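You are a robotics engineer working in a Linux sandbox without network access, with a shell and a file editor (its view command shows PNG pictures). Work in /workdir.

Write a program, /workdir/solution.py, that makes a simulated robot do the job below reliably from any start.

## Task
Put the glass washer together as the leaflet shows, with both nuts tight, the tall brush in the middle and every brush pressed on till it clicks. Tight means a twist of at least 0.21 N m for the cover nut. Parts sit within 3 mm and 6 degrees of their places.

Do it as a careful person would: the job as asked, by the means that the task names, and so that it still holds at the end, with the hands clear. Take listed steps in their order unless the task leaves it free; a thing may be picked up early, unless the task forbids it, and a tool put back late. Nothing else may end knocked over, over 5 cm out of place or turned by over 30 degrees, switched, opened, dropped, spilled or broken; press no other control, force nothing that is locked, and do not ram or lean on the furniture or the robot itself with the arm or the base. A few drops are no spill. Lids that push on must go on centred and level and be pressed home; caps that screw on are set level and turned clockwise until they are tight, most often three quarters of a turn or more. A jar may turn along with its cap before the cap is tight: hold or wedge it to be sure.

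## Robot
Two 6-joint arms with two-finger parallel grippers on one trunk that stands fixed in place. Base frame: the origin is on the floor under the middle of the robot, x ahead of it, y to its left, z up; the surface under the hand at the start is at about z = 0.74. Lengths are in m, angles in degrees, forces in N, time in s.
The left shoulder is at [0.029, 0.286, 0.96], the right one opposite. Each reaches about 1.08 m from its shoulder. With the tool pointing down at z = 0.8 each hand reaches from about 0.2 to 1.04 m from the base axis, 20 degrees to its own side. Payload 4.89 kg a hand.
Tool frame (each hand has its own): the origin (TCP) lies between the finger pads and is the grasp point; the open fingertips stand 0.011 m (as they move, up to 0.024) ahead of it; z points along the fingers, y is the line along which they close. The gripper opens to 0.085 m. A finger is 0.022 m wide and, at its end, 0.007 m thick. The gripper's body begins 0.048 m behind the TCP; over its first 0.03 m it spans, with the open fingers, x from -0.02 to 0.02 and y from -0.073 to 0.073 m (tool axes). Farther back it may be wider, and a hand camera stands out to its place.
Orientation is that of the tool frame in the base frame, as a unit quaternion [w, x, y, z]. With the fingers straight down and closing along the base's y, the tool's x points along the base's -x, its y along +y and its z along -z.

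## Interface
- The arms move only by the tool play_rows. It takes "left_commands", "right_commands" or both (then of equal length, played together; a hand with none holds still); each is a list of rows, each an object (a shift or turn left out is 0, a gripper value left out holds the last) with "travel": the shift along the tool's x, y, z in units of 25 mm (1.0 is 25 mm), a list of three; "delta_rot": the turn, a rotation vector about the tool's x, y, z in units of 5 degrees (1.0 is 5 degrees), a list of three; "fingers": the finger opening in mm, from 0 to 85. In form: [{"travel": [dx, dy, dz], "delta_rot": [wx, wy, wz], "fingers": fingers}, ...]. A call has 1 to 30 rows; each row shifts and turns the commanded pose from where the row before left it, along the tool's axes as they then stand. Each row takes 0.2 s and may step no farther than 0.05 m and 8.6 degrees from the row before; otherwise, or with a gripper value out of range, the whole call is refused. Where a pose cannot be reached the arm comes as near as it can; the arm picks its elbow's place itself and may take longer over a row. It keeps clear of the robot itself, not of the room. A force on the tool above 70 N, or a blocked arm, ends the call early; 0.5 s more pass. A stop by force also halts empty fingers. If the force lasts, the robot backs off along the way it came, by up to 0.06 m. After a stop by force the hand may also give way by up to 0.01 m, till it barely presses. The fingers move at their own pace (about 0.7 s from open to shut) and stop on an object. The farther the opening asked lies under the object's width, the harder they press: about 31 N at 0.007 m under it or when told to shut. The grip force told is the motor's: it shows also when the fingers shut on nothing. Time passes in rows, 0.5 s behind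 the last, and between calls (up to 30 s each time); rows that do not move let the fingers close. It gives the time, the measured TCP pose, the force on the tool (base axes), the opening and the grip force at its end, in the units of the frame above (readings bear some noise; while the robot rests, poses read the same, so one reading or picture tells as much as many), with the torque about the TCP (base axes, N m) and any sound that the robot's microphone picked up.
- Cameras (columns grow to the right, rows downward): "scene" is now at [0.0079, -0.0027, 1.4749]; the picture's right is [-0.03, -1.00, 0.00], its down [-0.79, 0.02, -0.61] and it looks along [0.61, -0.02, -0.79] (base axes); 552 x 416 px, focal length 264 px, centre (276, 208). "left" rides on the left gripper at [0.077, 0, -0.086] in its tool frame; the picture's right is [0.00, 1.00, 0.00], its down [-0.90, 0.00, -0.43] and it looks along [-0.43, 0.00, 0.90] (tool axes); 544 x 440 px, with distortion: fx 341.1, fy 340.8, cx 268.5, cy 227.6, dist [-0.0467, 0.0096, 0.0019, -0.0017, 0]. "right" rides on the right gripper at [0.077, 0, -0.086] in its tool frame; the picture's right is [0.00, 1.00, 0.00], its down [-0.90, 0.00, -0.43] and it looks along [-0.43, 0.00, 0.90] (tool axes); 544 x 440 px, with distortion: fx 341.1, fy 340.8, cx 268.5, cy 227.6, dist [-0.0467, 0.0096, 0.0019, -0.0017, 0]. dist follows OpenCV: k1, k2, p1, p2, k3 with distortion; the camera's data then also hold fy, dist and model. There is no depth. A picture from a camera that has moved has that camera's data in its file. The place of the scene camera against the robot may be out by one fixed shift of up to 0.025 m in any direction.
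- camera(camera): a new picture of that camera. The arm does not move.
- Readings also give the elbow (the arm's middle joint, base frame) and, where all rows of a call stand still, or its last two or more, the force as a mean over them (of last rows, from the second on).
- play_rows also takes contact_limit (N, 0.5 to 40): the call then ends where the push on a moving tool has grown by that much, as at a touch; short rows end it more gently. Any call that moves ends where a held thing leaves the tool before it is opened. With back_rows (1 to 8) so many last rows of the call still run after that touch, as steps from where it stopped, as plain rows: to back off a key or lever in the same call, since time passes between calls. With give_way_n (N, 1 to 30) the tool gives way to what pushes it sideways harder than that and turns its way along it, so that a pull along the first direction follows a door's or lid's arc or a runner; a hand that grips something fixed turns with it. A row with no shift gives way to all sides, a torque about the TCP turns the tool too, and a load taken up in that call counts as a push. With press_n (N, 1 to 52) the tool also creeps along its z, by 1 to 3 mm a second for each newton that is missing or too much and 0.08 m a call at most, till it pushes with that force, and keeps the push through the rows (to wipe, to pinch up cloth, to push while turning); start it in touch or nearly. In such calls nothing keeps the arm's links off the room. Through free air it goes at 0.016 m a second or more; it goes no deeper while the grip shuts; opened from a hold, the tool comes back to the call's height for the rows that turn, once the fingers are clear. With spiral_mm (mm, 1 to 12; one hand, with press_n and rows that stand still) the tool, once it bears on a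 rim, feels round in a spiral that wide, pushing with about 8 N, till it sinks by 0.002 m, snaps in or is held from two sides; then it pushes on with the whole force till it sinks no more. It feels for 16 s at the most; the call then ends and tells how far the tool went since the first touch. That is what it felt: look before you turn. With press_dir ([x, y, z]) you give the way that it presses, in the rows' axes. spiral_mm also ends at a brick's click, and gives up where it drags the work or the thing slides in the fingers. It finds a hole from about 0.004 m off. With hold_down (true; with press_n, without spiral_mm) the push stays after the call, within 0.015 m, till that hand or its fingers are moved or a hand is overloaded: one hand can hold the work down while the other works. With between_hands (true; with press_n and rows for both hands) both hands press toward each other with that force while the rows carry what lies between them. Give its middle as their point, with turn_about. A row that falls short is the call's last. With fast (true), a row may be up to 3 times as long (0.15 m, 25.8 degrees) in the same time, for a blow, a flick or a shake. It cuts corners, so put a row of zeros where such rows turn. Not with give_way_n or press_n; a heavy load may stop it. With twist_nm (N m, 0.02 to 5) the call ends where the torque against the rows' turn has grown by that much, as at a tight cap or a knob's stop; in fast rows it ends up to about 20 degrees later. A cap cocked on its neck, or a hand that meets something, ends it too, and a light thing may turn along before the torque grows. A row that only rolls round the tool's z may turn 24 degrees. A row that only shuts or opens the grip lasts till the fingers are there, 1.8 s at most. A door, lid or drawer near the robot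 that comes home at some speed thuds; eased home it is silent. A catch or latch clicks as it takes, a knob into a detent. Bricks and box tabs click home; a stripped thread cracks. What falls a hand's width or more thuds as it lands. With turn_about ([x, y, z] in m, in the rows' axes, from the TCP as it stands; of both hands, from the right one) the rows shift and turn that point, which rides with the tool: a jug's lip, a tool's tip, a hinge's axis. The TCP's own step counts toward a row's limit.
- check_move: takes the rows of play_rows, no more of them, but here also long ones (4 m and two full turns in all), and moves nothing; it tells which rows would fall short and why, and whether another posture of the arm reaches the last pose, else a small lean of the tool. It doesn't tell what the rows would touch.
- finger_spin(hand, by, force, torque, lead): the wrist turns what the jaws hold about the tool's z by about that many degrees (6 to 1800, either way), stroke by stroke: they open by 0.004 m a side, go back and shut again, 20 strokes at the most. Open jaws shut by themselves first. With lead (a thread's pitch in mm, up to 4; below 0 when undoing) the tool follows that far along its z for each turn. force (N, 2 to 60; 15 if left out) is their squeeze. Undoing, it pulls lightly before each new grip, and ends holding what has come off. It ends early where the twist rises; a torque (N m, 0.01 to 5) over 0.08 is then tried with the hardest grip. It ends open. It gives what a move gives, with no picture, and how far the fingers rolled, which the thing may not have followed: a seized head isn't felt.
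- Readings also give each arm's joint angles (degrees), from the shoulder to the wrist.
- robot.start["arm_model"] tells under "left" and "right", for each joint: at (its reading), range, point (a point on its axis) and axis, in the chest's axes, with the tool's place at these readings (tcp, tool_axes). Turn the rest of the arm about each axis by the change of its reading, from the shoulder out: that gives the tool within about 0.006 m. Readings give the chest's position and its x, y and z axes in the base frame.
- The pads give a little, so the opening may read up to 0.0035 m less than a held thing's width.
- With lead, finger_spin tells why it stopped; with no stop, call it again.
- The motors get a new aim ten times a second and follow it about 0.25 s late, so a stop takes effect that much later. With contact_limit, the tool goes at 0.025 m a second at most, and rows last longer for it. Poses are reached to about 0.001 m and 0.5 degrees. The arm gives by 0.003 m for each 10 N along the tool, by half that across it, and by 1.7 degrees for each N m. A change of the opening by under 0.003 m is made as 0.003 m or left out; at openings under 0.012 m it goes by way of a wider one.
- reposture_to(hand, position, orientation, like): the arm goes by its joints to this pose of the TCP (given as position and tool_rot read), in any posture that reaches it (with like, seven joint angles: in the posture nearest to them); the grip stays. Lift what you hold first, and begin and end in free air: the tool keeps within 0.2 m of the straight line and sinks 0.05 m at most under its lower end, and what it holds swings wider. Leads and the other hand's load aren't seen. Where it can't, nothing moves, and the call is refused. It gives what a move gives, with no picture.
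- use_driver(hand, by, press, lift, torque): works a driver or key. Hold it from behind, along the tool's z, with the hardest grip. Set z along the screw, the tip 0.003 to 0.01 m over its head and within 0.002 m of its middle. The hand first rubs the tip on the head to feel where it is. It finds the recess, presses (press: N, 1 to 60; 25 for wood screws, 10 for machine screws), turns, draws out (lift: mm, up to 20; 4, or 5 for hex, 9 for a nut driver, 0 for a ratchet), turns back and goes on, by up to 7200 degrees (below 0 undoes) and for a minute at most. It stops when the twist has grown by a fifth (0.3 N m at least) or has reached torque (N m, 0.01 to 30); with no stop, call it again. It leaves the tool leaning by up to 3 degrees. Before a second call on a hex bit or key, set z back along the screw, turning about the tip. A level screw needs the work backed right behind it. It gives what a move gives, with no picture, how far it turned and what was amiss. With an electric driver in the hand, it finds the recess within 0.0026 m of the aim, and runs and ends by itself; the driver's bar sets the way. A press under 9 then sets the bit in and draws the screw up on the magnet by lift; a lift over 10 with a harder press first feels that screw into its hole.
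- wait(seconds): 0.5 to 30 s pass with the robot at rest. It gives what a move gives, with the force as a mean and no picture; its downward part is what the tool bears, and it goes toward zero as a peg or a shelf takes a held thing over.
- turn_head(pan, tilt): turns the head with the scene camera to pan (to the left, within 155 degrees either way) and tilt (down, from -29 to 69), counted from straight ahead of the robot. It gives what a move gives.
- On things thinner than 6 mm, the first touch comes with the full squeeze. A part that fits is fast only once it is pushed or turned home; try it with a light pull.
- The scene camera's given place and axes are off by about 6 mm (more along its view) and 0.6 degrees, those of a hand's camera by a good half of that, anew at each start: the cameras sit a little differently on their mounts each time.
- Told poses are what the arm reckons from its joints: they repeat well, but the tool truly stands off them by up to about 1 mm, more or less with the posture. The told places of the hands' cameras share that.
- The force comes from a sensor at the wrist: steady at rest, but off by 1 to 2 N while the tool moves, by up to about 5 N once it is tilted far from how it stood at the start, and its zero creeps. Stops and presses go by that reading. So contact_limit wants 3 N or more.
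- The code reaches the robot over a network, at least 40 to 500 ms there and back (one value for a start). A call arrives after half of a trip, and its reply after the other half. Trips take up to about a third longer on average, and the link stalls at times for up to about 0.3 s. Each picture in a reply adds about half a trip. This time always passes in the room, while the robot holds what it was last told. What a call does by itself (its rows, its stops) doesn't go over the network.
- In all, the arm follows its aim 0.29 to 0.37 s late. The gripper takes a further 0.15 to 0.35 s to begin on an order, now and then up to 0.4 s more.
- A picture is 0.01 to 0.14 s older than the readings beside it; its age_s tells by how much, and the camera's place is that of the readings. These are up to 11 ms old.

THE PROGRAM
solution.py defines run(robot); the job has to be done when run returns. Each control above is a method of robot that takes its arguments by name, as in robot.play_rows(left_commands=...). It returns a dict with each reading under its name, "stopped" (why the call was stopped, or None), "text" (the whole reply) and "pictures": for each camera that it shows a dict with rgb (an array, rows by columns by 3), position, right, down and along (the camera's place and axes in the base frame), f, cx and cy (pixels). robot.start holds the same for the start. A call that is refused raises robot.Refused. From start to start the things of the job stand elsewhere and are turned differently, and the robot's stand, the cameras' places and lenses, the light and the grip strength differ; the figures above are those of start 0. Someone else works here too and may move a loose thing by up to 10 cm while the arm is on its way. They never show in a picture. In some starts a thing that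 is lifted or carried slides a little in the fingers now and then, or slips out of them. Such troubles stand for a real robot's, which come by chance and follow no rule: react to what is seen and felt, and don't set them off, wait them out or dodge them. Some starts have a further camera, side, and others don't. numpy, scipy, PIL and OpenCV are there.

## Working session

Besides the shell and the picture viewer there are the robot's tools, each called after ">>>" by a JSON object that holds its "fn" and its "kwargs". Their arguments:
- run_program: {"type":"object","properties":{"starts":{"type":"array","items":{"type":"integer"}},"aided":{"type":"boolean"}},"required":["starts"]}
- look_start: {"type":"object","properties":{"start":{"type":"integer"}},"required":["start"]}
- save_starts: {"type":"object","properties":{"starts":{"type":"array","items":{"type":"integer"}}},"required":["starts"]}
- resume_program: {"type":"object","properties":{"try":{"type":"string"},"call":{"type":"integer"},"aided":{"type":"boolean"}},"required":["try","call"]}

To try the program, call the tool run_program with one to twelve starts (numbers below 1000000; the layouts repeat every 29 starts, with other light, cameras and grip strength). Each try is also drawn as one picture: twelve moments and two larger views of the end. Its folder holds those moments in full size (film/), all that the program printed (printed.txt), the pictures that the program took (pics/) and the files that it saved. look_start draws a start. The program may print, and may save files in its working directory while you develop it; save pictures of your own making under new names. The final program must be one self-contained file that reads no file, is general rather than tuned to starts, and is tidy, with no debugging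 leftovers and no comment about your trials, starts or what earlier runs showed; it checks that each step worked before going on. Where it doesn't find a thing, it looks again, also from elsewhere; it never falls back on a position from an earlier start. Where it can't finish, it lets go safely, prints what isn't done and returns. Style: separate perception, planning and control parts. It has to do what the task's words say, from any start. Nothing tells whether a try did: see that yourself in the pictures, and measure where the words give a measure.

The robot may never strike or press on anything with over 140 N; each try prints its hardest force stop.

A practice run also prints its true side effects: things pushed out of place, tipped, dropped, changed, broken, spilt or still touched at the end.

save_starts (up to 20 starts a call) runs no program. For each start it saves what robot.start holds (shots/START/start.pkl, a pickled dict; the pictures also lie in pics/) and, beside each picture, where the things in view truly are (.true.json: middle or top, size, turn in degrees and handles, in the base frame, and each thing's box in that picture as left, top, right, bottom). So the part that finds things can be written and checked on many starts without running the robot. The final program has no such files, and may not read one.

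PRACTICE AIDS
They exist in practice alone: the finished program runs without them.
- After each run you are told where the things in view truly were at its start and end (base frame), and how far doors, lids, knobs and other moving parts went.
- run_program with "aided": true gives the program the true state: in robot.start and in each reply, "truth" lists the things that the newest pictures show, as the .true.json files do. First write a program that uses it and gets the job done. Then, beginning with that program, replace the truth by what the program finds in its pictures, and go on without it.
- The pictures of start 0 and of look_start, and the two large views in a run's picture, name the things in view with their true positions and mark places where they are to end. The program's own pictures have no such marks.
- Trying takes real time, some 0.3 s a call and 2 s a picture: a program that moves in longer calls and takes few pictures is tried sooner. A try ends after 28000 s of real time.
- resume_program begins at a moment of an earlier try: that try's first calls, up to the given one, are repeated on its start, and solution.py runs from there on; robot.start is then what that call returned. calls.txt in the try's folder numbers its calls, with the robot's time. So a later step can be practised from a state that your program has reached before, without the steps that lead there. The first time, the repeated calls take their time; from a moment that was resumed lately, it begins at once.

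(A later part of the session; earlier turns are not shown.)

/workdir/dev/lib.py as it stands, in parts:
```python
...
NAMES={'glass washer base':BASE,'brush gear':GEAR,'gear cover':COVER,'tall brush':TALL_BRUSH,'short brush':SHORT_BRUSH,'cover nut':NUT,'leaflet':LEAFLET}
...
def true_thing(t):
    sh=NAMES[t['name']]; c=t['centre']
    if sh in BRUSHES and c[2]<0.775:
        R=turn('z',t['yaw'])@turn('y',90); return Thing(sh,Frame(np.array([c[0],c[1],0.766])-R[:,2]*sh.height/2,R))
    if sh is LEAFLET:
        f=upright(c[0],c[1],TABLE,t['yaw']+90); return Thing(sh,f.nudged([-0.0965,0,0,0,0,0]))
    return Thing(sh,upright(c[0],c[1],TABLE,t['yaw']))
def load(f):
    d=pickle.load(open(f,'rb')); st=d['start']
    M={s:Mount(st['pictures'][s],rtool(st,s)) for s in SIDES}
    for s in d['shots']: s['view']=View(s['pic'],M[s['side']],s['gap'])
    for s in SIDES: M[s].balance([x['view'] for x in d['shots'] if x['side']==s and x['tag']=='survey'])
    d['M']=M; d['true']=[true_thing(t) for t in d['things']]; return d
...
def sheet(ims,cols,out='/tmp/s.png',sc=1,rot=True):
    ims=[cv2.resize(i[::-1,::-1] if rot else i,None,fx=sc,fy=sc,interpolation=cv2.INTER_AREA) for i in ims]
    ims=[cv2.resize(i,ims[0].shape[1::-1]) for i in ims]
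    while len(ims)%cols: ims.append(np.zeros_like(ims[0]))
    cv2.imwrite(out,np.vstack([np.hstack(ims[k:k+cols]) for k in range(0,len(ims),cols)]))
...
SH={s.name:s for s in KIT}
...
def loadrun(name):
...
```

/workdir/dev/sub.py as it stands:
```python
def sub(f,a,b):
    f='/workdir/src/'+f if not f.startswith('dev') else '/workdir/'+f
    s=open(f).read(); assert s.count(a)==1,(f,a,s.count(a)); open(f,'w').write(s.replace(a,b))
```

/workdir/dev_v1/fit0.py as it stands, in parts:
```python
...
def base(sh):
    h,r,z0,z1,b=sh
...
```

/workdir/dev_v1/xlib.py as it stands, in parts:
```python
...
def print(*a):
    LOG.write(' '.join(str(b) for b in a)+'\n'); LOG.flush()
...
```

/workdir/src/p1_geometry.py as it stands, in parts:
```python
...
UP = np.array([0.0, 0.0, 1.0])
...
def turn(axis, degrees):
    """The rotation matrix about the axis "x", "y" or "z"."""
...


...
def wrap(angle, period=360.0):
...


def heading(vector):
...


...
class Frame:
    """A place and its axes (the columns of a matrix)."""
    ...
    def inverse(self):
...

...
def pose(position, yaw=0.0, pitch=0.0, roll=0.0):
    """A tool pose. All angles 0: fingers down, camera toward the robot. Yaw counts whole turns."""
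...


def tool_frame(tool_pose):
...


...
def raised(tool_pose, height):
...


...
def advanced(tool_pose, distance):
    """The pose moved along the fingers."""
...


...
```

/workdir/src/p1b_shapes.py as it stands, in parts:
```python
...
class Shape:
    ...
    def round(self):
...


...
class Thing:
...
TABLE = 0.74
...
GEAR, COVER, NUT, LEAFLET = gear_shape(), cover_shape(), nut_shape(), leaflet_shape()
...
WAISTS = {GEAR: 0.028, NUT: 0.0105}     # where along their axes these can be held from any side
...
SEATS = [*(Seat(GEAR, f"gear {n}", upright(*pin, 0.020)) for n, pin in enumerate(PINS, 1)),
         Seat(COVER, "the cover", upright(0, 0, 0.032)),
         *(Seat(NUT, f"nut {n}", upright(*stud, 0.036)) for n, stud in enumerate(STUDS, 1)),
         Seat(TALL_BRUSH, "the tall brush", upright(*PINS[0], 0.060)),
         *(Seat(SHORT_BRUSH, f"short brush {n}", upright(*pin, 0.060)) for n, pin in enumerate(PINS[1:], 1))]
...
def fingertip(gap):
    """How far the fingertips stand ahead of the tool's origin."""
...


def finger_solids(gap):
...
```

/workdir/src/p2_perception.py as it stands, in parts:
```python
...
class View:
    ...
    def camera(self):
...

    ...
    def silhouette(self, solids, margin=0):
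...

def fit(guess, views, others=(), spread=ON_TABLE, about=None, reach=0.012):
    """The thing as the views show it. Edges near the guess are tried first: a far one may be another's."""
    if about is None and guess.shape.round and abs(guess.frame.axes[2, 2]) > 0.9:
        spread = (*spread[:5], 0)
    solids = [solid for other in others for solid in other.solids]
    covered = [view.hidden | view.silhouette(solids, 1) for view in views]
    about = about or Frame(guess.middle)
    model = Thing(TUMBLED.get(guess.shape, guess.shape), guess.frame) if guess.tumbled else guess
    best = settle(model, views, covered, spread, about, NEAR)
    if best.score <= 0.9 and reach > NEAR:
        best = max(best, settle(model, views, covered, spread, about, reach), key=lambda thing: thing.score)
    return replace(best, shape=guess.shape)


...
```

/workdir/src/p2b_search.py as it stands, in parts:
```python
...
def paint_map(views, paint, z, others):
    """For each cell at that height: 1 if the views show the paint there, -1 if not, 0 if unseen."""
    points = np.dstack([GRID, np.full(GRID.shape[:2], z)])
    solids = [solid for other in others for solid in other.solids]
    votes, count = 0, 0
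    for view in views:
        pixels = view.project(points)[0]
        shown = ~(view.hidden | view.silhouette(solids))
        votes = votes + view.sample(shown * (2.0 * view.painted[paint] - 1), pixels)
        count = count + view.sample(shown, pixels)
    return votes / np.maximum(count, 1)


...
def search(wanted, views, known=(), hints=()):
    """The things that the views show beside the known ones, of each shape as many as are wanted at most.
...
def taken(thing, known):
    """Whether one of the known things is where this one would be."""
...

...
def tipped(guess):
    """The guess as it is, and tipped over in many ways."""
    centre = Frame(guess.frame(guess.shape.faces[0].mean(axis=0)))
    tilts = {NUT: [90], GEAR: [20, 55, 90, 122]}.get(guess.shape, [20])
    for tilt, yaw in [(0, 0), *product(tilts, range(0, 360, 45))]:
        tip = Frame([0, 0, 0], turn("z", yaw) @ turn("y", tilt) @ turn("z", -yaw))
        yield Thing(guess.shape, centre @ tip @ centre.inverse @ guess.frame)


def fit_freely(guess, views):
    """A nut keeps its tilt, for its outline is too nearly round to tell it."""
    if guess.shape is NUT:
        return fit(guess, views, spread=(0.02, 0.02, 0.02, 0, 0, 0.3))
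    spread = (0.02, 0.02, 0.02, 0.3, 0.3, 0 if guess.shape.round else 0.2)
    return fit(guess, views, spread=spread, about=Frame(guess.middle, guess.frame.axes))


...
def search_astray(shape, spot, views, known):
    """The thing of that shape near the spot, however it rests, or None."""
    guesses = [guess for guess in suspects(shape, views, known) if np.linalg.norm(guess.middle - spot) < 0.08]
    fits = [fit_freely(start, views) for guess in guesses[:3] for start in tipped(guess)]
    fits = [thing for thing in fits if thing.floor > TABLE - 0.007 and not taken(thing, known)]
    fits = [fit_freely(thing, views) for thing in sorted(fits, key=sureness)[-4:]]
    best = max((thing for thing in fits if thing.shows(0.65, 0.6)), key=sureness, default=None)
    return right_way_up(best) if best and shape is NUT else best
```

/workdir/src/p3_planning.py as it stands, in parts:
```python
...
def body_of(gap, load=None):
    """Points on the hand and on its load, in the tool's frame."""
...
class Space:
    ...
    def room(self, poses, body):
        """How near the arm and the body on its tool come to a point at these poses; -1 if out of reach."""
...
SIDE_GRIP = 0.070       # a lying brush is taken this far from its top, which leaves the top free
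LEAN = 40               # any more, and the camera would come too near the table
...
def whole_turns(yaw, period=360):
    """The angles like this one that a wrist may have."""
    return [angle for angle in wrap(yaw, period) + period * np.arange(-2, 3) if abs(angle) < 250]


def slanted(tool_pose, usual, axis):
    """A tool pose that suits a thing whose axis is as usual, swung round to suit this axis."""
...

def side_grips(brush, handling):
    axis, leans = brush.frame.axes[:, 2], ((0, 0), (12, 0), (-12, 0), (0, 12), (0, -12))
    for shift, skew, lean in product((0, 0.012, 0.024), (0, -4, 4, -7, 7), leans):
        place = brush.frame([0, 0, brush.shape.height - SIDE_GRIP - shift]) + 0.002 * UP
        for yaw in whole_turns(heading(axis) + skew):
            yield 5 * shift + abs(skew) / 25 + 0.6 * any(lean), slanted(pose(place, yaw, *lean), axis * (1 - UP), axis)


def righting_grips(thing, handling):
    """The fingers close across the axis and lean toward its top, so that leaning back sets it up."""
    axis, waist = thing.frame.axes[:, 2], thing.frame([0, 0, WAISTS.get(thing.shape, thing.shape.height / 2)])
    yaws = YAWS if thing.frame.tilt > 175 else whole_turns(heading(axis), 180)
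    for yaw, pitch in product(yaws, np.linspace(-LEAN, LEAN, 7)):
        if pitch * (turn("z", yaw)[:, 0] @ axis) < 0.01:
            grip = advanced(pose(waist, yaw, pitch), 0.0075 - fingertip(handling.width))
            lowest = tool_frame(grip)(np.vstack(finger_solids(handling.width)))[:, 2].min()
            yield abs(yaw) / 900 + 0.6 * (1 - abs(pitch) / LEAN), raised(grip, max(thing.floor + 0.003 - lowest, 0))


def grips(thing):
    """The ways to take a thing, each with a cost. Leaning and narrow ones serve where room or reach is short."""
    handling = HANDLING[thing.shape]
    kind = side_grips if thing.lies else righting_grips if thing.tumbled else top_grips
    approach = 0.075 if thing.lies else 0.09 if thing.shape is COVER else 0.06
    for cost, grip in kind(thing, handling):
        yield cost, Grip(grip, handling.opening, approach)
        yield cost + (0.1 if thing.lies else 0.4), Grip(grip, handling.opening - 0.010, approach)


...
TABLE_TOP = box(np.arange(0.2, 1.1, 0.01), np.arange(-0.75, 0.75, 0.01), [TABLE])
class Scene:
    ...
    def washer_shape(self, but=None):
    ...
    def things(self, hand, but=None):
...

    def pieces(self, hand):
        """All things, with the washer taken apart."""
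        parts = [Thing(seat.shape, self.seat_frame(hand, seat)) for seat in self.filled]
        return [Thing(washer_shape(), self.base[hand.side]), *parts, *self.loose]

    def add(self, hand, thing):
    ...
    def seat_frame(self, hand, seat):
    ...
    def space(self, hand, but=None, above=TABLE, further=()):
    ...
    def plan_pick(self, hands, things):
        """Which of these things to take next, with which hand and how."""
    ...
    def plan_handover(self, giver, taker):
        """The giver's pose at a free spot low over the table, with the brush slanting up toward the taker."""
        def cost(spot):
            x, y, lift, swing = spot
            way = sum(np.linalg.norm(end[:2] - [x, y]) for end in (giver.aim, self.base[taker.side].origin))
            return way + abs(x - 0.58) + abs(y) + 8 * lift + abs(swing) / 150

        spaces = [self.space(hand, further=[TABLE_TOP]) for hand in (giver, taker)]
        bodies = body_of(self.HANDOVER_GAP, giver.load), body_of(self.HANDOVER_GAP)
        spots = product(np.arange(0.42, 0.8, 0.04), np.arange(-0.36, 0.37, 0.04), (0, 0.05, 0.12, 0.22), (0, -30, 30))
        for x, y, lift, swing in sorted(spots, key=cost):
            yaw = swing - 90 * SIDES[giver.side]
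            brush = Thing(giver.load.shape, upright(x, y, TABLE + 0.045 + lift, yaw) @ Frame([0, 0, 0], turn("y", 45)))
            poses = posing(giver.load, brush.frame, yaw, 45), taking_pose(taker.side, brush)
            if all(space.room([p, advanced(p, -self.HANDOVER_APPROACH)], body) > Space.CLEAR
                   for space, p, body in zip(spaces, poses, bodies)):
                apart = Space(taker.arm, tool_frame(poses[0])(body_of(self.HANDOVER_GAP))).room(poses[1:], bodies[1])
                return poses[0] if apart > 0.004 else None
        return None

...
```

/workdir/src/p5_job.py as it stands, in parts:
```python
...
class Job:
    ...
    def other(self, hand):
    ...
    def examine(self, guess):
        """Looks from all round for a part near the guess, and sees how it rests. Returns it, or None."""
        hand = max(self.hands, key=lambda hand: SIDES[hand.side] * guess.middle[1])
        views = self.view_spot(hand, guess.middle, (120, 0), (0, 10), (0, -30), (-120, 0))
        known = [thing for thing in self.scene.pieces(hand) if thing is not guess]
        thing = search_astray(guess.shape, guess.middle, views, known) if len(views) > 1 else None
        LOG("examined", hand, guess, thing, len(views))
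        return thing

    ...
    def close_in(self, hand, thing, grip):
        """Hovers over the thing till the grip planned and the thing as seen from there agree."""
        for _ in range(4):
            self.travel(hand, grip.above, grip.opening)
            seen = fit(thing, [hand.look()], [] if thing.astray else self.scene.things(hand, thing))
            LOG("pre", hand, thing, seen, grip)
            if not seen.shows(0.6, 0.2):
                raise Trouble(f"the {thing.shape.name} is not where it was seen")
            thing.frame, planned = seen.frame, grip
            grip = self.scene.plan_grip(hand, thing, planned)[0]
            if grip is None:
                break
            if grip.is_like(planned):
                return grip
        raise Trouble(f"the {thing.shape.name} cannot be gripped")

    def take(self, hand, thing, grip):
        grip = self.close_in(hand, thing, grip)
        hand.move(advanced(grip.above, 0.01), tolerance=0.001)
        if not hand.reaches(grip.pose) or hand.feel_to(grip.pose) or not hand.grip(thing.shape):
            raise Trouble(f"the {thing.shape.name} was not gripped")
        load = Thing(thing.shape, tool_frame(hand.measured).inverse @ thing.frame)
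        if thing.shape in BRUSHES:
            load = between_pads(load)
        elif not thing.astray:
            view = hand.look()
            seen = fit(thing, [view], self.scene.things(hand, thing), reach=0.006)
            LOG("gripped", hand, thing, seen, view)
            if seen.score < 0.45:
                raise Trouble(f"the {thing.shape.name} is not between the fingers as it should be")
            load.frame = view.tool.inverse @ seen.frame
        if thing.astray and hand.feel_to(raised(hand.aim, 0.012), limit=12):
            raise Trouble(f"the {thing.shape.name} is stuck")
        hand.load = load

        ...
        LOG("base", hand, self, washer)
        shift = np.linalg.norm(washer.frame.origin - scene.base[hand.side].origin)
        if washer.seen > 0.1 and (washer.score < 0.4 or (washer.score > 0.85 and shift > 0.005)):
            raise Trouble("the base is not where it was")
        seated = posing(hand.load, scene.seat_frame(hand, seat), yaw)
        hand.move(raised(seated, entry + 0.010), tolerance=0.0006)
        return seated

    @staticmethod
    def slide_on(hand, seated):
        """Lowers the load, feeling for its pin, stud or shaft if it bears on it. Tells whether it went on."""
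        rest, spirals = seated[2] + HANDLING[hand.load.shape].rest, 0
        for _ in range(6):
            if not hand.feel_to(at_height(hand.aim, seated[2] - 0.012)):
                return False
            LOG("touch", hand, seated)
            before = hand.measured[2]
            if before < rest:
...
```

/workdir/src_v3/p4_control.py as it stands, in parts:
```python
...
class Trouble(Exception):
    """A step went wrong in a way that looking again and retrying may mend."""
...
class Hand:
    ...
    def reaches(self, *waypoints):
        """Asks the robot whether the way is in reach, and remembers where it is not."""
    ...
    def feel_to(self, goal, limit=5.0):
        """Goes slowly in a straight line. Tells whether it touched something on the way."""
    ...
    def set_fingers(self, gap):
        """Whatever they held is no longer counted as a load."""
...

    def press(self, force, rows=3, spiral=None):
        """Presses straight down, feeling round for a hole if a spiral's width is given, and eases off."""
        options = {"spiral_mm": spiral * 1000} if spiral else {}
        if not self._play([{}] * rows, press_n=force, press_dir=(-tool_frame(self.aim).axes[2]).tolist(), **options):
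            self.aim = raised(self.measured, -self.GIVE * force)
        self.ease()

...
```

```bash
cd /workdir && cat > dev/sum2.py <<'E'
import sys,glob,re
for f in sorted(glob.glob(f'/workdir/runs/{sys.argv[1]}_*/log.txt'),key=lambda f:int(f.split('start')[1].split('/')[0])):
    if len(sys.argv)>2 and f.split('start')[1].split('/')[0] not in sys.argv[2:]: continue
    out=[]; n=0
    for l in open(f):
        t=l[l.find(']')+2:].rstrip(); p=l[l.find(' p')+1:l.find(']')]
        if t.startswith('TROUBLE INJECTED'): out.append('\n  '+p+' INJ '+t.split('drop of ')[1].split(' rows')[0])
        elif t.startswith('TROUBLE a part has'): out.append('(up)')
        elif t.startswith('TROUBLE'): out.append('T:'+re.sub(r'the |did not get there: stopped in row|; commanded.*','',t[8:])[:48].strip()+';')
        elif t.startswith('examined'):
            m=re.search(r'n (\d) (None|moved.*sc (\S+) tilt (\d+) floor (\S+) astray (\d)( TRUE d=\[(.*)\] tilt (\d+))?)',t)
            if m[2]=='None': out.append('E%s:-'%m[1])
            else:
                e=max(abs(float(x)) for x in m[8].split()) if m[8] else -1
                out.append('E%s:%s t%s/%s z%.0f e%.0f%s'%(m[1],m[3][:4],m[4],m[9],float(m[5]),e,'*' if m[6]=='1' else ''))
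        elif 'Error' in l or 'logfail' in l: out.append(l[:200])
        elif t.startswith('END'): out.append('\n  '+t[:100])
    print(f.split('/')[-2],' '.join(out))
E
python dev/sum2.py 022 | cut -c1-420
```

```text
022_start0 T:gear is not where it was seen; E4:0.99 t0/0 z-1 e1 
  p41 INJ gear, 0 E4:0.93 t0/0 z19 e0* 
  p91 INJ cover, 5 E4:0.90 t18/18 z-1 e1* (up) E4:0.98 t0/0 z-1 e1 
  p162 INJ nut, 5 E4:0.97 t90/90 z-0 e0* (up) E4:0.97 t0/0 z0 e0 
  p233 INJ short brush, 5 E4:0.89 t90/90 z-1 e0 
  p252 INJ short brush, 1 E4:0.93 t90/90 z-1 e0 
  p271 INJ short brush, 6 E3:0.66 t90/90 z-2 e2 T:no short brush is to be had; T:no short brush is to be had; T:no short brush is to be had; T:no short brush is to be had; T:no short brush is to be had; T:no short brush is to be had; T:no short brush is to be had; T:no short brush is to be had; 
  END todo ['short brush 4'] real 2015 cpu 362
022_start1 
  p53 INJ tall brush, 5 E4:0.91 t90/90 z-1 e0 T:brush was not handed over; E4:0.90 t90/90 z-1 e1 
  p87 INJ short brush, 4 E4:0.91 t90/90 z-1 e1 
  p114 INJ short brush, 2 E3:- E3:- E4:- T:no short brush is to be had; E4:- E4:- E4:- T:no short brush is to be had; E1:- E1:- E1:- T:no short brush is to be had; E4:- E4:- E4:- T:no short brush is to be had; E3:- E3:- E4:- T:no short brush is to be had; E1:- E1:- E1:- T:no short brush is to be had; E4:- E4:- E3:- T:no short brush is to be had; E3:- E3:- E4:- T:no short brush is to be had; 
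  END todo ['short brush 3'] real 2220 cpu 327
022_start2 
  p31 INJ gear, 6 E4:0.88 t38/39 z18 e1* (up) E4:0.99 t0/0 z1 e1 
  p106 INJ nut, 3 E4:0.95 t0/0 z1 e1 
  p126 INJ nut, 0 E4:0.97 t0/0 z1 e1 
  p158 INJ short brush, 2 E3:0.76 t89/90 z-1 e2 
  p176 INJ short brush, 3 E4:0.77 t90/90 z-0 e1 
  END todo [] real 1639 cpu 215
022_start3 
  p39 INJ cover, 1 E4:0.87 t0/0 z77 e0* (up) E4:0.99 t0/0 z-1 e1 
  p105 INJ nut, 3 E4:0.95 t0/0 z1 e1 
  p125 INJ nut, 5 E4:0.78 t0/44 z40 e2* T:nut is not where it was seen; E4:0.77 t0/44 z40 e2* T:nut was not gripped; E4:0.90 t90/90 z37 e1* T:no nut is to be had; E4:0.93 t90/90 z37 e1* T:no nut is to be had; E4:0.87 t90/90 z37 e1* T:no nut is to be had; E4:0.94 t90/90 z37 e1* T:no nut is to be had; E4:0.94 t90/90 z37 e1* T:no nut is to be had; 
  END todo ['nut 2', 'the tall brush', 'short brush 1', 'short brush 2', 'short brush 3', 'short brush
022_start4 
  p27 INJ gear, 4 E4:0.94 t26/26 z-2 e1* (up) E4:0.98 t0/0 z-1 e1 
  p75 INJ cover, 3 E4:0.85 t0/0 z77 e1* (up) E4:0.99 t0/0 z-1 e2 
  p146 INJ nut, 0 E4:1.00 t0/0 z46 e2* 
  p193 INJ short brush, 5 E4:0.91 t90/90 z-1 e1 
  END todo [] real 1659 cpu 229
022_start5 
  p35 INJ gear, 5 E4:0.99 t0/0 z-1 e1 
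  p54 INJ cover, 2 E4:0.84 t0/0 z77 e0* (up) E4:0.98 t0/0 z-0 e1 
  p125 INJ nut, 3 E4:0.96 t0/0 z1 e1 T:short brush has swung round between pads; E4:0.85 t90/90 z-1 e1 
  END todo [] real 1448 cpu 211
022_start6 T:gear is not where it was seen; E4:0.99 t0/0 z-0 e0 
  p33 INJ gear, 2 E4:0.96 t11/11 z18 e1* (up) E4:0.98 t1/0 z-1 e0 
  p97 INJ gear, 5 E4:0.92 t90/90 z-1 e1 E4:0.98 t0/0 z-0 e1 
  p128 INJ cover, 2 E4:0.91 t0/0 z77 e0* (up) E4:0.99 t0/0 z-1 e1 
  p194 INJ nut, 4 E4:0.89 t0/0 z1 e1 
  p214 INJ nut, 0 E4:1.00 t0/0 z45 e0* 
  p269 INJ short brush, 6 E4:0.76 t64/64 z-1 e1* (up) E4:0.78 t90/90 z-1 e1 
  END todo [] real 1955 cpu 327
022_start7 
  p23 INJ gear, 5 E4:0.97 t19/20 z-1 e1* (up) E4:0.99 t0/0 z-1 e1 
  p71 INJ gear, 2 E4:0.89 t36/37 z17 e1* (up) E4:0.99 t0/0 z-1 e1 
  END todo [] real 1495 cpu 201
022_start10 
  p19 INJ gear, 3 E4:0.89 t145/35 z-4 e39* 
  p68 INJ gear, 5 E4:0.97 t6/6 z-0 e1 E4:0.89 t145/35 z-4 e40* T:no gear is to be had; E4:0.87 t146/35 z-5 e40* T:no gear is to be had; E4:0.89 t146/35 z-5 e40* T:no gear is to be had; E4:0.87 t145/35 z-5 e40* T:no gear is to be had; E4:0.88 t145/35 z-5 e40* T:no gear is to be had; E4:0.88 t145/35 z-5 e40* T:no gear is to be had; E4:0.89 t145/35 z-5 e40* T:no gear is to be had; E4:0.89 t145/35 z-5 e40* T:no gear is t
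  END todo ['gear 2', 'the cover', 'nut 1', 'nut 2', 'the tall brush', 'short brush 1', 'short brush 2
022_start11 
  p27 INJ gear, 2 E4:0.91 t17/17 z18 e1* (up) E4:0.99 t0/0 z-1 e1 
  p93 INJ gear, 1 E4:0.97 t19/19 z-2 e1* (up) E4:0.99 t0/0 z-1 e1 
  p141 INJ nut, 4 E4:0.97 t0/0 z0 e0 T:short brush does not sit in fingers as it should; E4:0.82 t90/90 z-2 e0 
  END todo [] real 1672 cpu 226
```

```bash
cd /workdir && grep -h -E "examined|pre |TROUBLE|stock" runs/022_start3/log.txt | sed -n '/INJECTED drop of nut, 5/,$p' | head -12 | cut -c1-200; grep -h -E "examined" runs/022_start0/log.txt | tail -1;  grep -h -E "examined" runs/022_start10/log.txt | head -1; cat > /tmp/a.py <<'E'
exec(open('/workdir/dev/lib.py').read())
import re
ims=[]
for name,which in (('022_start0',[-1]),('022_start3',[-7,-5]),('022_start10',[0])):
    d=loadrun(name); L=[l for l in open(f'runs/{name}/log.txt') if ' examined ' in l]
    for w in which:
        p=int(re.search(r' p(\d+)\]',L[w])[1]); 
        for v in d['V'][p-2:p+1]:
            im=v.rgb[...,::-1].copy()
            if name!='022_start0': im=cv2.resize(im[130:330,145:392],(544,440),interpolation=cv2.INTER_CUBIC)
            ims.append(im)
sheet(ims,3,sc=0.7)
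E
python /tmp/a.py
```

```text
[995 c527 p125] TROUBLE INJECTED drop of nut, 5 rows before the end
[1121 c638 p159] stock missing {'nut': 1} l(0.83,0.12)0.99/0.8 w(0.56,0.07)0.79/1.7 s(0.72,-0.23)0.94/2.2 t(0.47,-0.14)0.92/2.6 s(0.74,0.47)0.95/1.4 s(0.53,-0.38)0.89/2.5 s(0.57,0.50)0.88/1.9
[1141 c650 p163] examined L nut [0.608, 0.138, 0.784] 0.81 n 4 moved [2.6 0.8 4.3] sc 0.78/4.00 tilt 0 floor 40.3 astray 1 TRUE d=[-1.6  0.2  0.2] tilt 44
[1154 c653 p164] pre L nut [0.611, 0.139, 0.789] moved [0.2 0.3] sc 0.55/1.00 ang [75. -0.  0.] op 46 TRUE d=[-1.8 -0.1  0.2] tilt 44
[1154 c653 p164] TROUBLE the nut is not where it was seen
[1286 c764 p198] stock missing {'nut': 1} l(0.83,0.12)0.99/0.8 w(0.56,0.07)0.94/1.6 s(0.72,-0.23)0.92/3.1 s(0.74,0.47)0.92/2.4 t(0.47,-0.14)0.89/3.8 s(0.57,0.50)0.90/3.1 s(0.53,-0.38)0.86/3.1
[1308 c778 p202] examined L nut [0.608, 0.138, 0.784] 0.85 n 4 moved [2.6 0.7 4. ] sc 0.77/4.00 tilt 0 floor 40.0 astray 1 TRUE d=[-1.6  0.3  0.5] tilt 44
[1316 c781 p203] pre L nut [0.611, 0.138, 0.789] moved [ 0.5 -0.3] sc 0.75/1.00 ang [-75.  -0.   0.] op 46 TRUE d=[-2.   0.6  0.5] tilt 44
[1322 c785 p203] TROUBLE the nut was not gripped
[1447 c896 p237] stock missing {'nut': 1} l(0.83,0.12)0.99/0.8 w(0.56,0.07)0.95/1.9 s(0.53,-0.38)0.92/2.8 s(0.72,-0.23)0.94/1.8 t(0.47,-0.14)0.89/4.4 s(0.74,0.47)0.89/1.3 s(0.57,0.50)0.83/1.6
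[1471 c910 p241] examined L nut [0.608, 0.138, 0.796] 0.82 n 4 moved [ 4.2  0.4 -5.4] sc 0.90/2.05 tilt 90 floor 36.9 astray 1 TRUE d=[-0.2  0.6 -0.1] tilt 90
[1481 c916 p243] TROUBLE no nut is to be had
[2076 c1216 p282] examined R short brush [0.718, -0.035, 0.766] 0.96 n 3 moved [ 1.4  2.4 -0.9] sc 0.66/2.06 tilt 90 floor -1.5 astray 0 TRUE d=[-0.6 -1.8 -0.1] tilt 90
[301 c201 p57] examined R gear [0.468, -0.158, 0.805] 0.75 n 4 moved [-17.1   4.5 -42.2] sc 0.89/2.93 tilt 145 floor -4.1 astray 1 TRUE d=[26.1 -3.5 39.2] tilt 35
```

View /tmp/s.png

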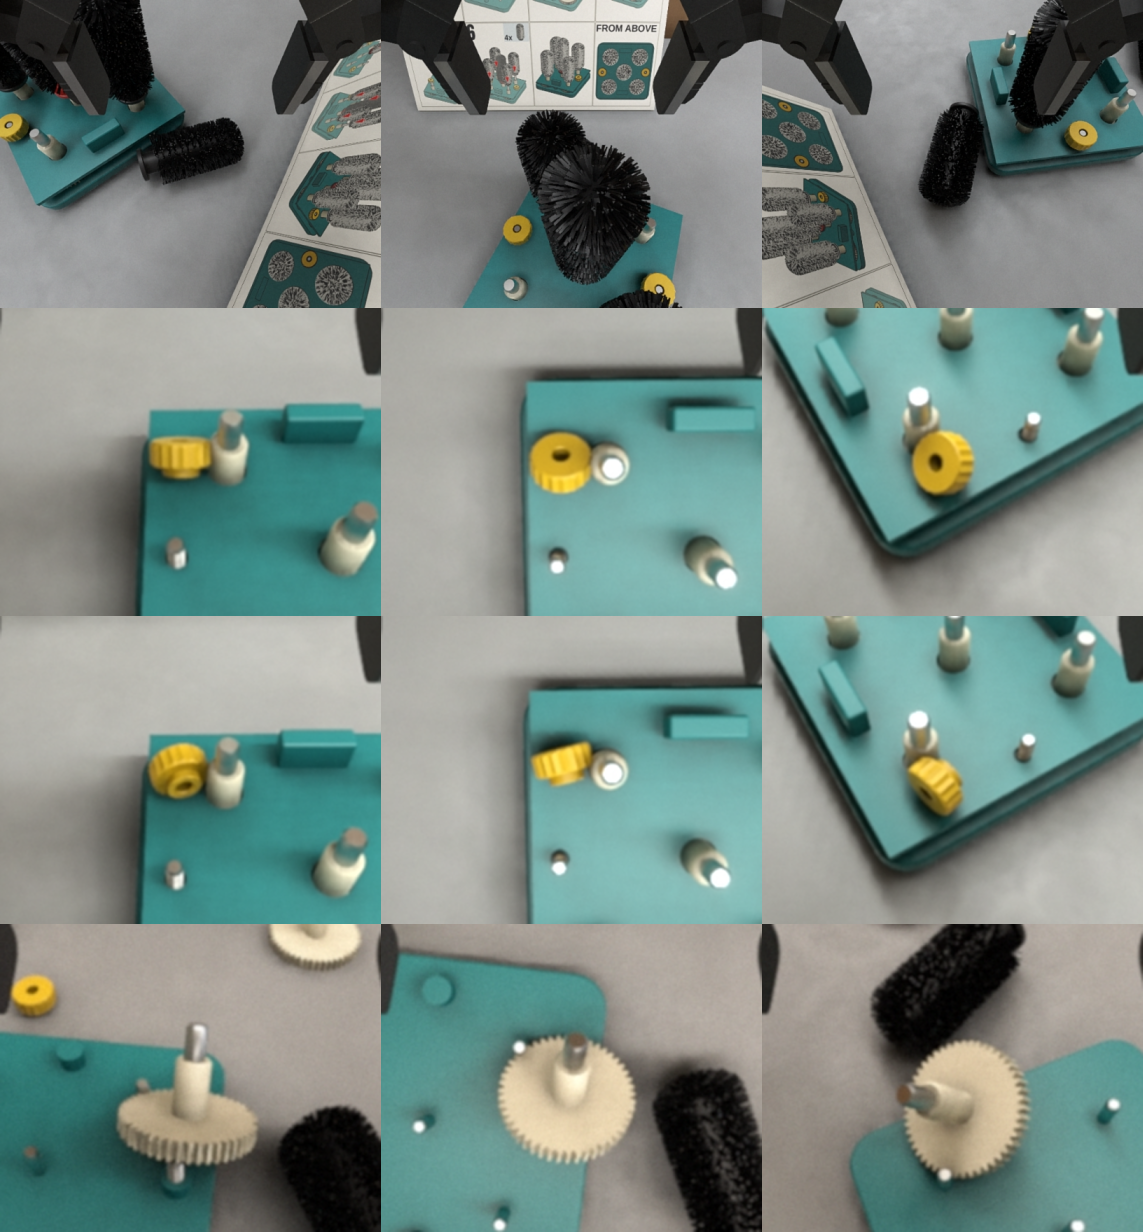

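```bash
cd /workdir && python - <<'E'
exec(open('/workdir/dev/sub.py').read())
s=open('src/p3_planning.py').read()
a=s.index('def side_grips('); b=s.index('def grips(thing)')
s=s[:a]+'''def side_grips(brush, handling):
    """Grips near the top leave no room for the other hand, and serve only to move the brush elsewhere."""
    axis = brush.frame.axes[:, 2]
    shifts = {0: 0, 0.012: 0.06, 0.024: 0.12, -0.02: 1.2, -0.04: 1.3}
    leans = [(0, 0), *((lean, 0) for lean in (12, -12, 25, -25)), *((0, lean) for lean in (12, -12, 25, -25))]
    for shift, skew, lean in product(shifts, (0, -4, 4, -7, 7), leans):
        place = brush.frame([0, 0, brush.shape.height - SIDE_GRIP - shift]) + 0.002 * UP
        cost = shifts[shift] + abs(skew) / 25 + abs(sum(lean)) / 20
        for yaw in whole_turns(heading(axis) + skew):
            yield cost, slanted(pose(place, yaw, *lean), axis * (1 - UP), axis)


def righting_grips(thing, handling):
    """At best the fingers close across the axis and lean toward its top, so that leaning back sets it up."""
    axis, waist = thing.frame.axes[:, 2], thing.frame([0, 0, WAISTS.get(thing.shape, thing.shape.height / 2)])
    for yaw, pitch in product(whole_turns(heading(axis), 15 if thing.shape is NUT else 180), np.linspace(-LEAN, LEAN, 7)):
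        ahead, across, _ = axis @ turn("z", yaw)
        if pitch * ahead < 0.01:
            grip = advanced(pose(waist, yaw, pitch), 0.0075 - fingertip(handling.width))
            lowest = tool_frame(grip)(np.vstack(finger_solids(handling.width)))[:, 2].min()
            cost = abs(yaw) / 900 + 0.6 * (1 - abs(pitch) / LEAN) + 2 * min(abs(across), 1.3 - abs(across))
            yield cost, raised(grip, max(thing.floor + 0.003 - lowest, 0))


'''+s[b:]
open('src/p3_planning.py','w').write(s)
sub('p3_planning.py','''    return [angle for angle in wrap(yaw, period) + period * np.arange(-2, 3) if abs(angle) < 250]''',
'''    return [angle for angle in wrap(yaw, period) + np.arange(-360, 361, period) if abs(angle) < 250]''')
sub('p2b_search.py','{NUT: [90], GEAR','{NUT: [45, 90, 135], GEAR')
sub('p2b_search.py','''    fits = [thing for thing in fits if thing.floor > TABLE - 0.007 and not taken(thing, known)]
''','''    fits = [thing for thing in fits if thing.floor > TABLE - 0.007 and thing.frame.tilt < 136 and not taken(thing, known)]
''')
sub('p2b_search.py','thing.frame.tilt < 136','thing.frame.tilt < (130 if shape is GEAR else 180)')
sub('p4_control.py','''    def press(self''','''    def clasp(self):
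        """Shuts the fingers on whatever is between them. Tells whether there is something."""
        self.set_fingers(0)
        return self.squeezes and self.gap > 0.008

    def press(self''')
sub('p5_job.py','''        if not hand.reaches(grip.pose) or hand.feel_to(grip.pose) or not hand.grip(thing.shape):
            raise Trouble(f"the {thing.shape.name} was not gripped")
''','''        if not hand.reaches(grip.pose) or hand.feel_to(grip.pose):
            raise Trouble(f"the fingers do not get round the {thing.shape.name}")
        if not (hand.clasp() if thing.astray else hand.grip(thing.shape)):
            raise Trouble(f"the {thing.shape.name} was not gripped")
''')
E
cat > dev/t_case.py <<'E'
exec(open('/workdir/dev/lib.py').read())
import re
class R: pass
def case(name,w):
    d=loadrun(name); k=int(name.split('start')[1]); lines=open(f'runs/{name}/log.txt').read().splitlines()
    i=[n for n,l in enumerate(lines) if ' examined ' in l][w]; l=lines[i]; p=int(re.search(r' p(\d+)\]',l)[1])
    m=re.search(r'examined \w (.*) \[(.*)\] \S+ n (\d)',l); sh=SH[m[1]]; spot=np.array(eval('['+m[2]+']')); V=d['V'][p-int(m[3])+1:p+1]
    r=R(); r.start=pickle.load(open(f'shots/{k%29}/start.pkl','rb')); j=Job(r); S=j.scene; S.base=d['base']
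    S.filled=[s for s in SEATS if any(x.endswith(' '+s.name) and ' done ' in x for x in lines[:i])]
    T={(q['name'],tuple(np.round(q['centre'],2))):q for v in d['V'][max(p-11,0):p+1] for q in v.truth}
    me=min((q for q in T.values() if NAMES[q['name']] is sh),key=lambda q:np.linalg.norm(q['centre']-spot))
    S.loose=[true_thing(q) for q in T.values() if q is not me and np.abs(S.base['left'].inverse(q['centre'])[:2]).max()>0.1]
    t=search_astray(sh,spot,V,S.pieces(j.hands[0]))
    return j,t,me,V
if __name__=='__main__':
  for a in sys.argv[1:]:
    name,w=a.split(':'); j,t,me,V=case(name,int(w)); print(a,t and (t.shape.name,'sc %.2f/%.1f tilt %.0f true %d'%(t.score,t.seen,t.frame.tilt,me['tilt']),((t.middle-me['centre'])*1000).round(1)))
    if t:
        j.scene.loose.append(t); t0=time.time(); pl=j.scene.plan_pick(j.hands,[t])
        print('   ',pl and (pl[1].side,pl[2].pose.round(3),pl[2].opening,'room %.1f'%(1000*j.scene.space(pl[1],t).room(pl[2].way,body_of(pl[2].opening))),'s %.0f'%(1000*t.frame.inverse(pl[2].pose[:3])[2])),'%.0fs'%(time.time()-t0))
E
python dev/t_case.py 022_start0:-1 022_start3:-7 022_start3:-5 022_start10:0; python dev/t_astray.py 021 nut | cut -c1-150
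```

```text
022_start0:-1 ('short brush', 'sc 0.66/2.1 tilt 90 true 90', array([ 0.4,  1.8, -0. ]))
    None 14s
022_start3:-7 ('nut', 'sc 0.96/2.0 tilt 45 true 44', array([ 0.4, -0.1, -0.2]))
    ('left', array([  0.618,   0.146,   0.803,  46.721, -40.   ,   0.   ]), 0.046, 'room 2.4', 's 25') 7s
022_start3:-5 ('nut', 'sc 0.90/2.1 tilt 90 true 90', array([ 0.2, -0.6,  0.1]))
    ('left', array([  0.611,   0.149,   0.805, -74.787,  40.   ,   0.   ]), 0.046, 'room 4.7', 's 11') 4s
022_start10:0 ('gear', 'sc 0.87/4.0 tilt 35 true 35', array([ 1. , -0.6,  0.6]))
    ('right', array([  0.483,  -0.158,   0.809,  19.39 , -32.101,  15.177]), 0.04, 'room 15.3', 's 37') 0s
start0/0 nut tilt 0 | rank [0] [0.9, 0.38, 0.37] n 3 | sc 0.89/3.0 tilt 0 floor 0.9 astray 0 err [0.4 0.9 0.4] 1+2s
start1/0 nut tilt 180 | rank [0] [0.88, 0.41, 0.37] n 3 | sc 1.00/2.8 tilt 180 floor -0.2 astray 1 err [-1.2  0.8  0.3] 1+2s
start2/0 nut tilt 0 | rank [0] [0.94, 0.37, 0.36] n 4 | sc 0.97/3.8 tilt 0 floor 1.7 astray 0 err [ 0.4 -1.1  1.2] 1+1s
start2/1 nut tilt 180 | rank [0] [0.88, 0.41, 0.39] n 3 | sc 1.00/2.6 tilt 180 floor 0.4 astray 1 err [ 1.5 -1.5  0.9] 1+2s
start5/0 nut tilt 180 | rank [0] [0.91, 0.37, 0.37] n 3 | sc 1.00/2.5 tilt 180 floor -0.2 astray 1 err [-0.4  0.3  0.3] 1+2s
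start5/1 nut tilt 180 | rank [0] [0.87, 0.38, 0.37] n 4 | sc 0.97/4.0 tilt 180 floor 36.4 astray 1 err [ 0.2  0.5 -0.1] 1+2s
start8/0 nut tilt 0 | rank [0] [0.93, 0.37, 0.37] n 4 | sc 1.00/4.0 tilt 0 floor 45.1 astray 1 err [ 0.5 -0.3  0.6] 1+2s
start9/0 nut tilt 0 | rank [0] [0.87, 0.37, 0.37] n 4 | sc 0.86/1.9 tilt 135 floor -0.0 astray 1 err [ 1.2 -0.6  6.3] 1+2s
start10/0 nut tilt 0 | rank [0] [0.94, 0.37, 0.36] n 4 | sc 0.93/3.3 tilt 0 floor 1.6 astray 0 err [ 0.2 -0.1  1.1] 1+2s
start10/1 nut tilt 180 | rank [0] [0.9, 0.37, 0.37] n 4 | sc 0.95/4.0 tilt 180 floor 37.5 astray 1 err [ 0.9 -0.4  1. ] 0+1s
```

```bash
cd /workdir && python - <<'E'
exec(open('/workdir/dev/sub.py').read())
sub('p3_planning.py','''    """Grips near the top leave no room for the other hand, and serve only to move the brush elsewhere."""
''','''    """Grips near the top, or facing the foot, leave the other hand no room: they serve to move the brush."""
''')
sub('p3_planning.py','''    for shift, skew, lean in product(shifts, (0, -4, 4, -7, 7), leans):
''','''    for shift, skew, lean, facing in product(shifts, (0, -4, 4, -7, 7), leans, (0, 180)):
''')
sub('p3_planning.py','''        cost = shifts[shift] + abs(skew) / 25 + abs(sum(lean)) / 20
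        for yaw in whole_turns(heading(axis) + skew):
''','''        cost = max(shifts[shift], facing / 150) + abs(skew) / 25 + abs(sum(lean)) / 20
        for yaw in whole_turns(heading(axis) + facing + skew):
''')
sub('p3_planning.py','''        spaces = [self.space(hand, further=[TABLE_TOP]) for hand in (giver, taker)]
''','''        if giver.load.frame([0, 0, giver.load.shape.height])[0] > -0.055:
            return None
        spaces = [self.space(hand, further=[TABLE_TOP]) for hand in (giver, taker)]
''')
sub('p2_perception.py','''def fit(guess, views, others=()''','''def may_hide(other, thing, view):
    """A thing astray may rest on another, which then hides none of it. The plane between the two tells."""
    if not thing.astray:
        return True
    points = other.points
    nearest = points[np.linalg.norm(points - thing.middle, axis=1).argmin()]
    return np.dot(view.camera.origin - nearest, thing.middle - nearest) < 0


def fit(guess, views, others=()''')
sub('p2_perception.py','''    solids = [solid for other in others for solid in other.solids]
    covered = [view.hidden | view.silhouette(solids, 1) for view in views]
''','''    covered = [view.covered([other for other in others if may_hide(other, guess, view)]) for view in views]
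''')
sub('p2_perception.py','''    @staticmethod
    def sample(''','''    def covered(self, things):
        return self.hidden | self.silhouette([solid for thing in things for solid in thing.solids], 1)

    @staticmethod
    def sample(''')
sub('p2b_search.py','''    solids = [solid for other in others for solid in other.solids]
''','')
sub('p2b_search.py','~(view.hidden | view.silhouette(solids))','~view.covered(others)')
sub('p2b_search.py','def fit_freely(guess, views):','def fit_freely(guess, views, others):')
sub('p2b_search.py','return fit(guess, views, spread=(0.02, 0.02, 0.02, 0, 0, 0.3))','return fit(guess, views, others, (0.02, 0.02, 0.02, 0, 0, 0.3))')
sub('p2b_search.py','return fit(guess, views, spread=spread, about=Frame(guess.middle, guess.frame.axes))','return fit(guess, views, others, spread, Frame(guess.middle, guess.frame.axes))')
sub('p2b_search.py','fit_freely(start, views)','fit_freely(start, views, known)')
sub('p2b_search.py','fit_freely(thing, views)','fit_freely(thing, views, known)')
sub('p3_planning.py','''    def pieces(self, hand):
        """All things, with the washer taken apart."""
        parts = [Thing(seat.shape, self.seat_frame(hand, seat)) for seat in self.filled]
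        return [Thing(washer_shape(), self.base[hand.side]), *parts, *self.loose]
''','''    def pieces(self, hand, but=None):
        """The things, with the washer taken apart."""
        parts = [Thing(seat.shape, self.seat_frame(hand, seat)) for seat in self.filled]
        return [Thing(washer_shape(), self.base[hand.side]), *parts, *self.things(hand, but)[1:]]
''')
sub('p5_job.py','[] if thing.astray else self.scene.things(hand, thing))','self.scene.pieces(hand, thing))')
sub('p5_job.py','''        known = [thing for thing in self.scene.pieces(hand) if thing is not guess]
''','''        known = self.scene.pieces(hand, guess)
''')
E
grep -n "fit(" src/p5_job.py src/p2_perception.py | cut -c1-170; python dev/t_case.py 022_start0:-1 022_start3:-7 022_start3:-5 022_start10:0; python dev/t_astray.py 021 | cut -c1-150
```

```text
src/p5_job.py:132:            base = fit(base, around, reach=0.002)
src/p5_job.py:157:                    part = fit(Thing(seat.shape, place), [view], spread=play, reach=0.008)
src/p5_job.py:172:            seen = fit(thing, [hand.look()], self.scene.pieces(hand, thing))
src/p5_job.py:196:            seen = fit(thing, [view], self.scene.things(hand, thing), reach=0.006)
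src/p5_job.py:263:        washer = fit(scene.washer(hand), [view], [*scene.loose, Thing(seat.shape, view.tool @ hand.load.frame)])
src/p2_perception.py:196:def misfit(view, edges, frame, camera=None):
src/p2_perception.py:233:            return np.concatenate([misfit(view, edges, about.nudged(trial) @ relative) for view, edges in looks])
src/p2_perception.py:250:def fit(guess, views, others=(), spread=ON_TABLE, about=None, reach=0.012):
src/p2_perception.py:265:    whole, shape = fit(guess, [view], others), guess.shape
src/p2_perception.py:267:    base = fit(Thing(bare, whole.frame), [view], others, (0.001, 0.001, 0, 0, 0, 0.005), reach=NEAR)
src/p2_perception.py:277:        fits.append((fit(guess, [view], spread=play, about=view.tool), 0.15 if swing else 0.0))
src/p2_perception.py:291:            return np.concatenate([misfit(view, edges, base.frame.nudged(trial[:6]), view.told.nudged(trial[6:]))
022_start0:-1 ('short brush', 'sc 0.73/1.0 tilt 88 true 90', array([0. , 0.9, 0.2]))
    None 34s
022_start3:-7 ('nut', 'sc 1.00/1.3 tilt 45 true 44', array([ 0.4, -0.1,  0.3]))
    ('left', array([  0.617,   0.146,   0.804,  48.307, -40.   ,   0.   ]), 0.046, 'room 2.7', 's 25') 8s
022_start3:-5 ('nut', 'sc 0.96/0.8 tilt 90 true 90', array([ 0.5, -0.4, -0.3]))
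    ('left', array([  0.611,   0.149,   0.804, -71.742,  40.   ,   0.   ]), 0.046, 'room 4.2', 's 11') 4s
022_start10:0 ('gear', 'sc 0.87/4.0 tilt 35 true 35', array([ 1. , -0.6,  0.6]))
    ('right', array([  0.483,  -0.158,   0.809,  19.39 , -32.101,  15.177]), 0.04, 'room 15.3', 's 37') 0s
start0/0 nut tilt 0 | rank [0] [0.9, 0.38, 0.37] n 3 | sc 0.98/2.6 tilt 0 floor 0.8 astray 0 err [0.4 0.9 0.3] 1+2s
start1/0 nut tilt 180 | rank [0] [0.88, 0.41, 0.37] n 3 | sc 1.00/2.8 tilt 180 floor -0.2 astray 1 err [-1.2  0.8  0.3] 1+3s
start2/0 nut tilt 0 | rank [0] [0.94, 0.37, 0.36] n 4 | sc 0.97/3.8 tilt 0 floor 1.7 astray 0 err [ 0.4 -1.1  1.2] 1+2s
start2/1 nut tilt 180 | rank [0] [0.88, 0.41, 0.39] n 3 | sc 1.00/2.6 tilt 180 floor 0.4 astray 1 err [ 1.5 -1.5  0.9] 1+3s
start3/0 gear tilt 24 | rank [0] [0.72, 0.49, 0.47] n 3 | sc 0.93/3.0 tilt 23 floor -0.2 astray 1 err [ 0.5 -1.1  0.7] 1+2s
start4/0 cover tilt 9 | rank [0] [0.69, 0.69, 0.33] n 3 | sc 0.86/1.5 tilt 9 floor 0.1 astray 1 err [ 0.6  1.7 -0.5] 1+4s
start5/0 nut tilt 180 | rank [0] [0.91, 0.37, 0.37] n 3 | sc 1.00/2.5 tilt 180 floor -0.2 astray 1 err [-0.4  0.3  0.3] 1+2s
start5/1 nut tilt 180 | rank [0] [0.87, 0.38, 0.37] n 4 | sc 0.97/4.0 tilt 180 floor 36.4 astray 1 err [ 0.2  0.5 -0.1] 1+2s
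start6/0 gear tilt 11 | rank [0] [0.86, 0.53, 0.52] n 3 | sc 0.95/3.0 tilt 11 floor 19.6 astray 1 err [-0.3  1.  -0.2] 1+2s
start7/0 gear tilt 21 | rank [0] [0.77, 0.53, 0.48] n 3 | sc 0.91/2.8 tilt 21 floor -0.5 astray 1 err [0.4 0.  0.5] 1+2s
start7/1 gear tilt 11 | rank [0] [0.83, 0.55, 0.47] n 4 | sc 0.94/3.0 tilt 12 floor 18.2 astray 1 err [ 0.6  0.5 -0.9] 1+3s
start7/2 gear tilt 21 | rank [0] [0.69, 0.53, 0.49] n 4 | sc 0.92/4.0 tilt 20 floor 18.7 astray 1 err [ 0.6  0.2 -0.4] 1+6s
start8/0 nut tilt 0 | rank [0] [0.93, 0.37, 0.37] n 4 | sc 1.00/4.0 tilt 0 floor 45.1 astray 1 err [ 0.5 -0.3  0.6] 1+2s
start9/0 nut tilt 0 | rank [0] [0.87, 0.37, 0.37] n 4 | sc 0.96/2.5 tilt 0 floor 0.7 astray 0 err [0.2 0.3 0.2] 1+2s
start10/0 nut tilt 0 | rank [0] [0.94, 0.37, 0.36] n 4 | sc 0.93/3.3 tilt 0 floor 1.6 astray 0 err [ 0.2 -0.1  1.1] 1+4s
start10/1 nut tilt 180 | rank [0] [0.9, 0.37, 0.37] n 4 | sc 0.95/4.0 tilt 180 floor 37.5 astray 1 err [ 0.9 -0.4  1. ] 1+2s
start11/0 gear tilt 0 | rank [0] [0.9, 0.53, 0.47] n 4 | sc 0.95/3.1 tilt 1 floor -0.6 astray 0 err [ 0.6 -0.4 -0.2] 1+3s
start11/1 gear tilt 26 | rank [0] [0.76, 0.57, 0.48] n 3 | sc 0.93/2.6 tilt 26 floor -1.5 astray 1 err [-0.9  1.  -0.6] 1+2s
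start11/2 gear tilt 121 | rank [0] [0.64, 0.57, 0.47] n 4 | sc 0.93/2.1 tilt 120 floor -2.6 astray 1 err [-1.3  0.4  1.6] 1+3s
start11/3 gear tilt 0 | rank [0] [0.8, 0.64, 0.53] n 4 | sc 0.94/3.8 tilt 0 floor 19.1 astray 1 err [-0.8  1.2 -0.6] 1+4s
```

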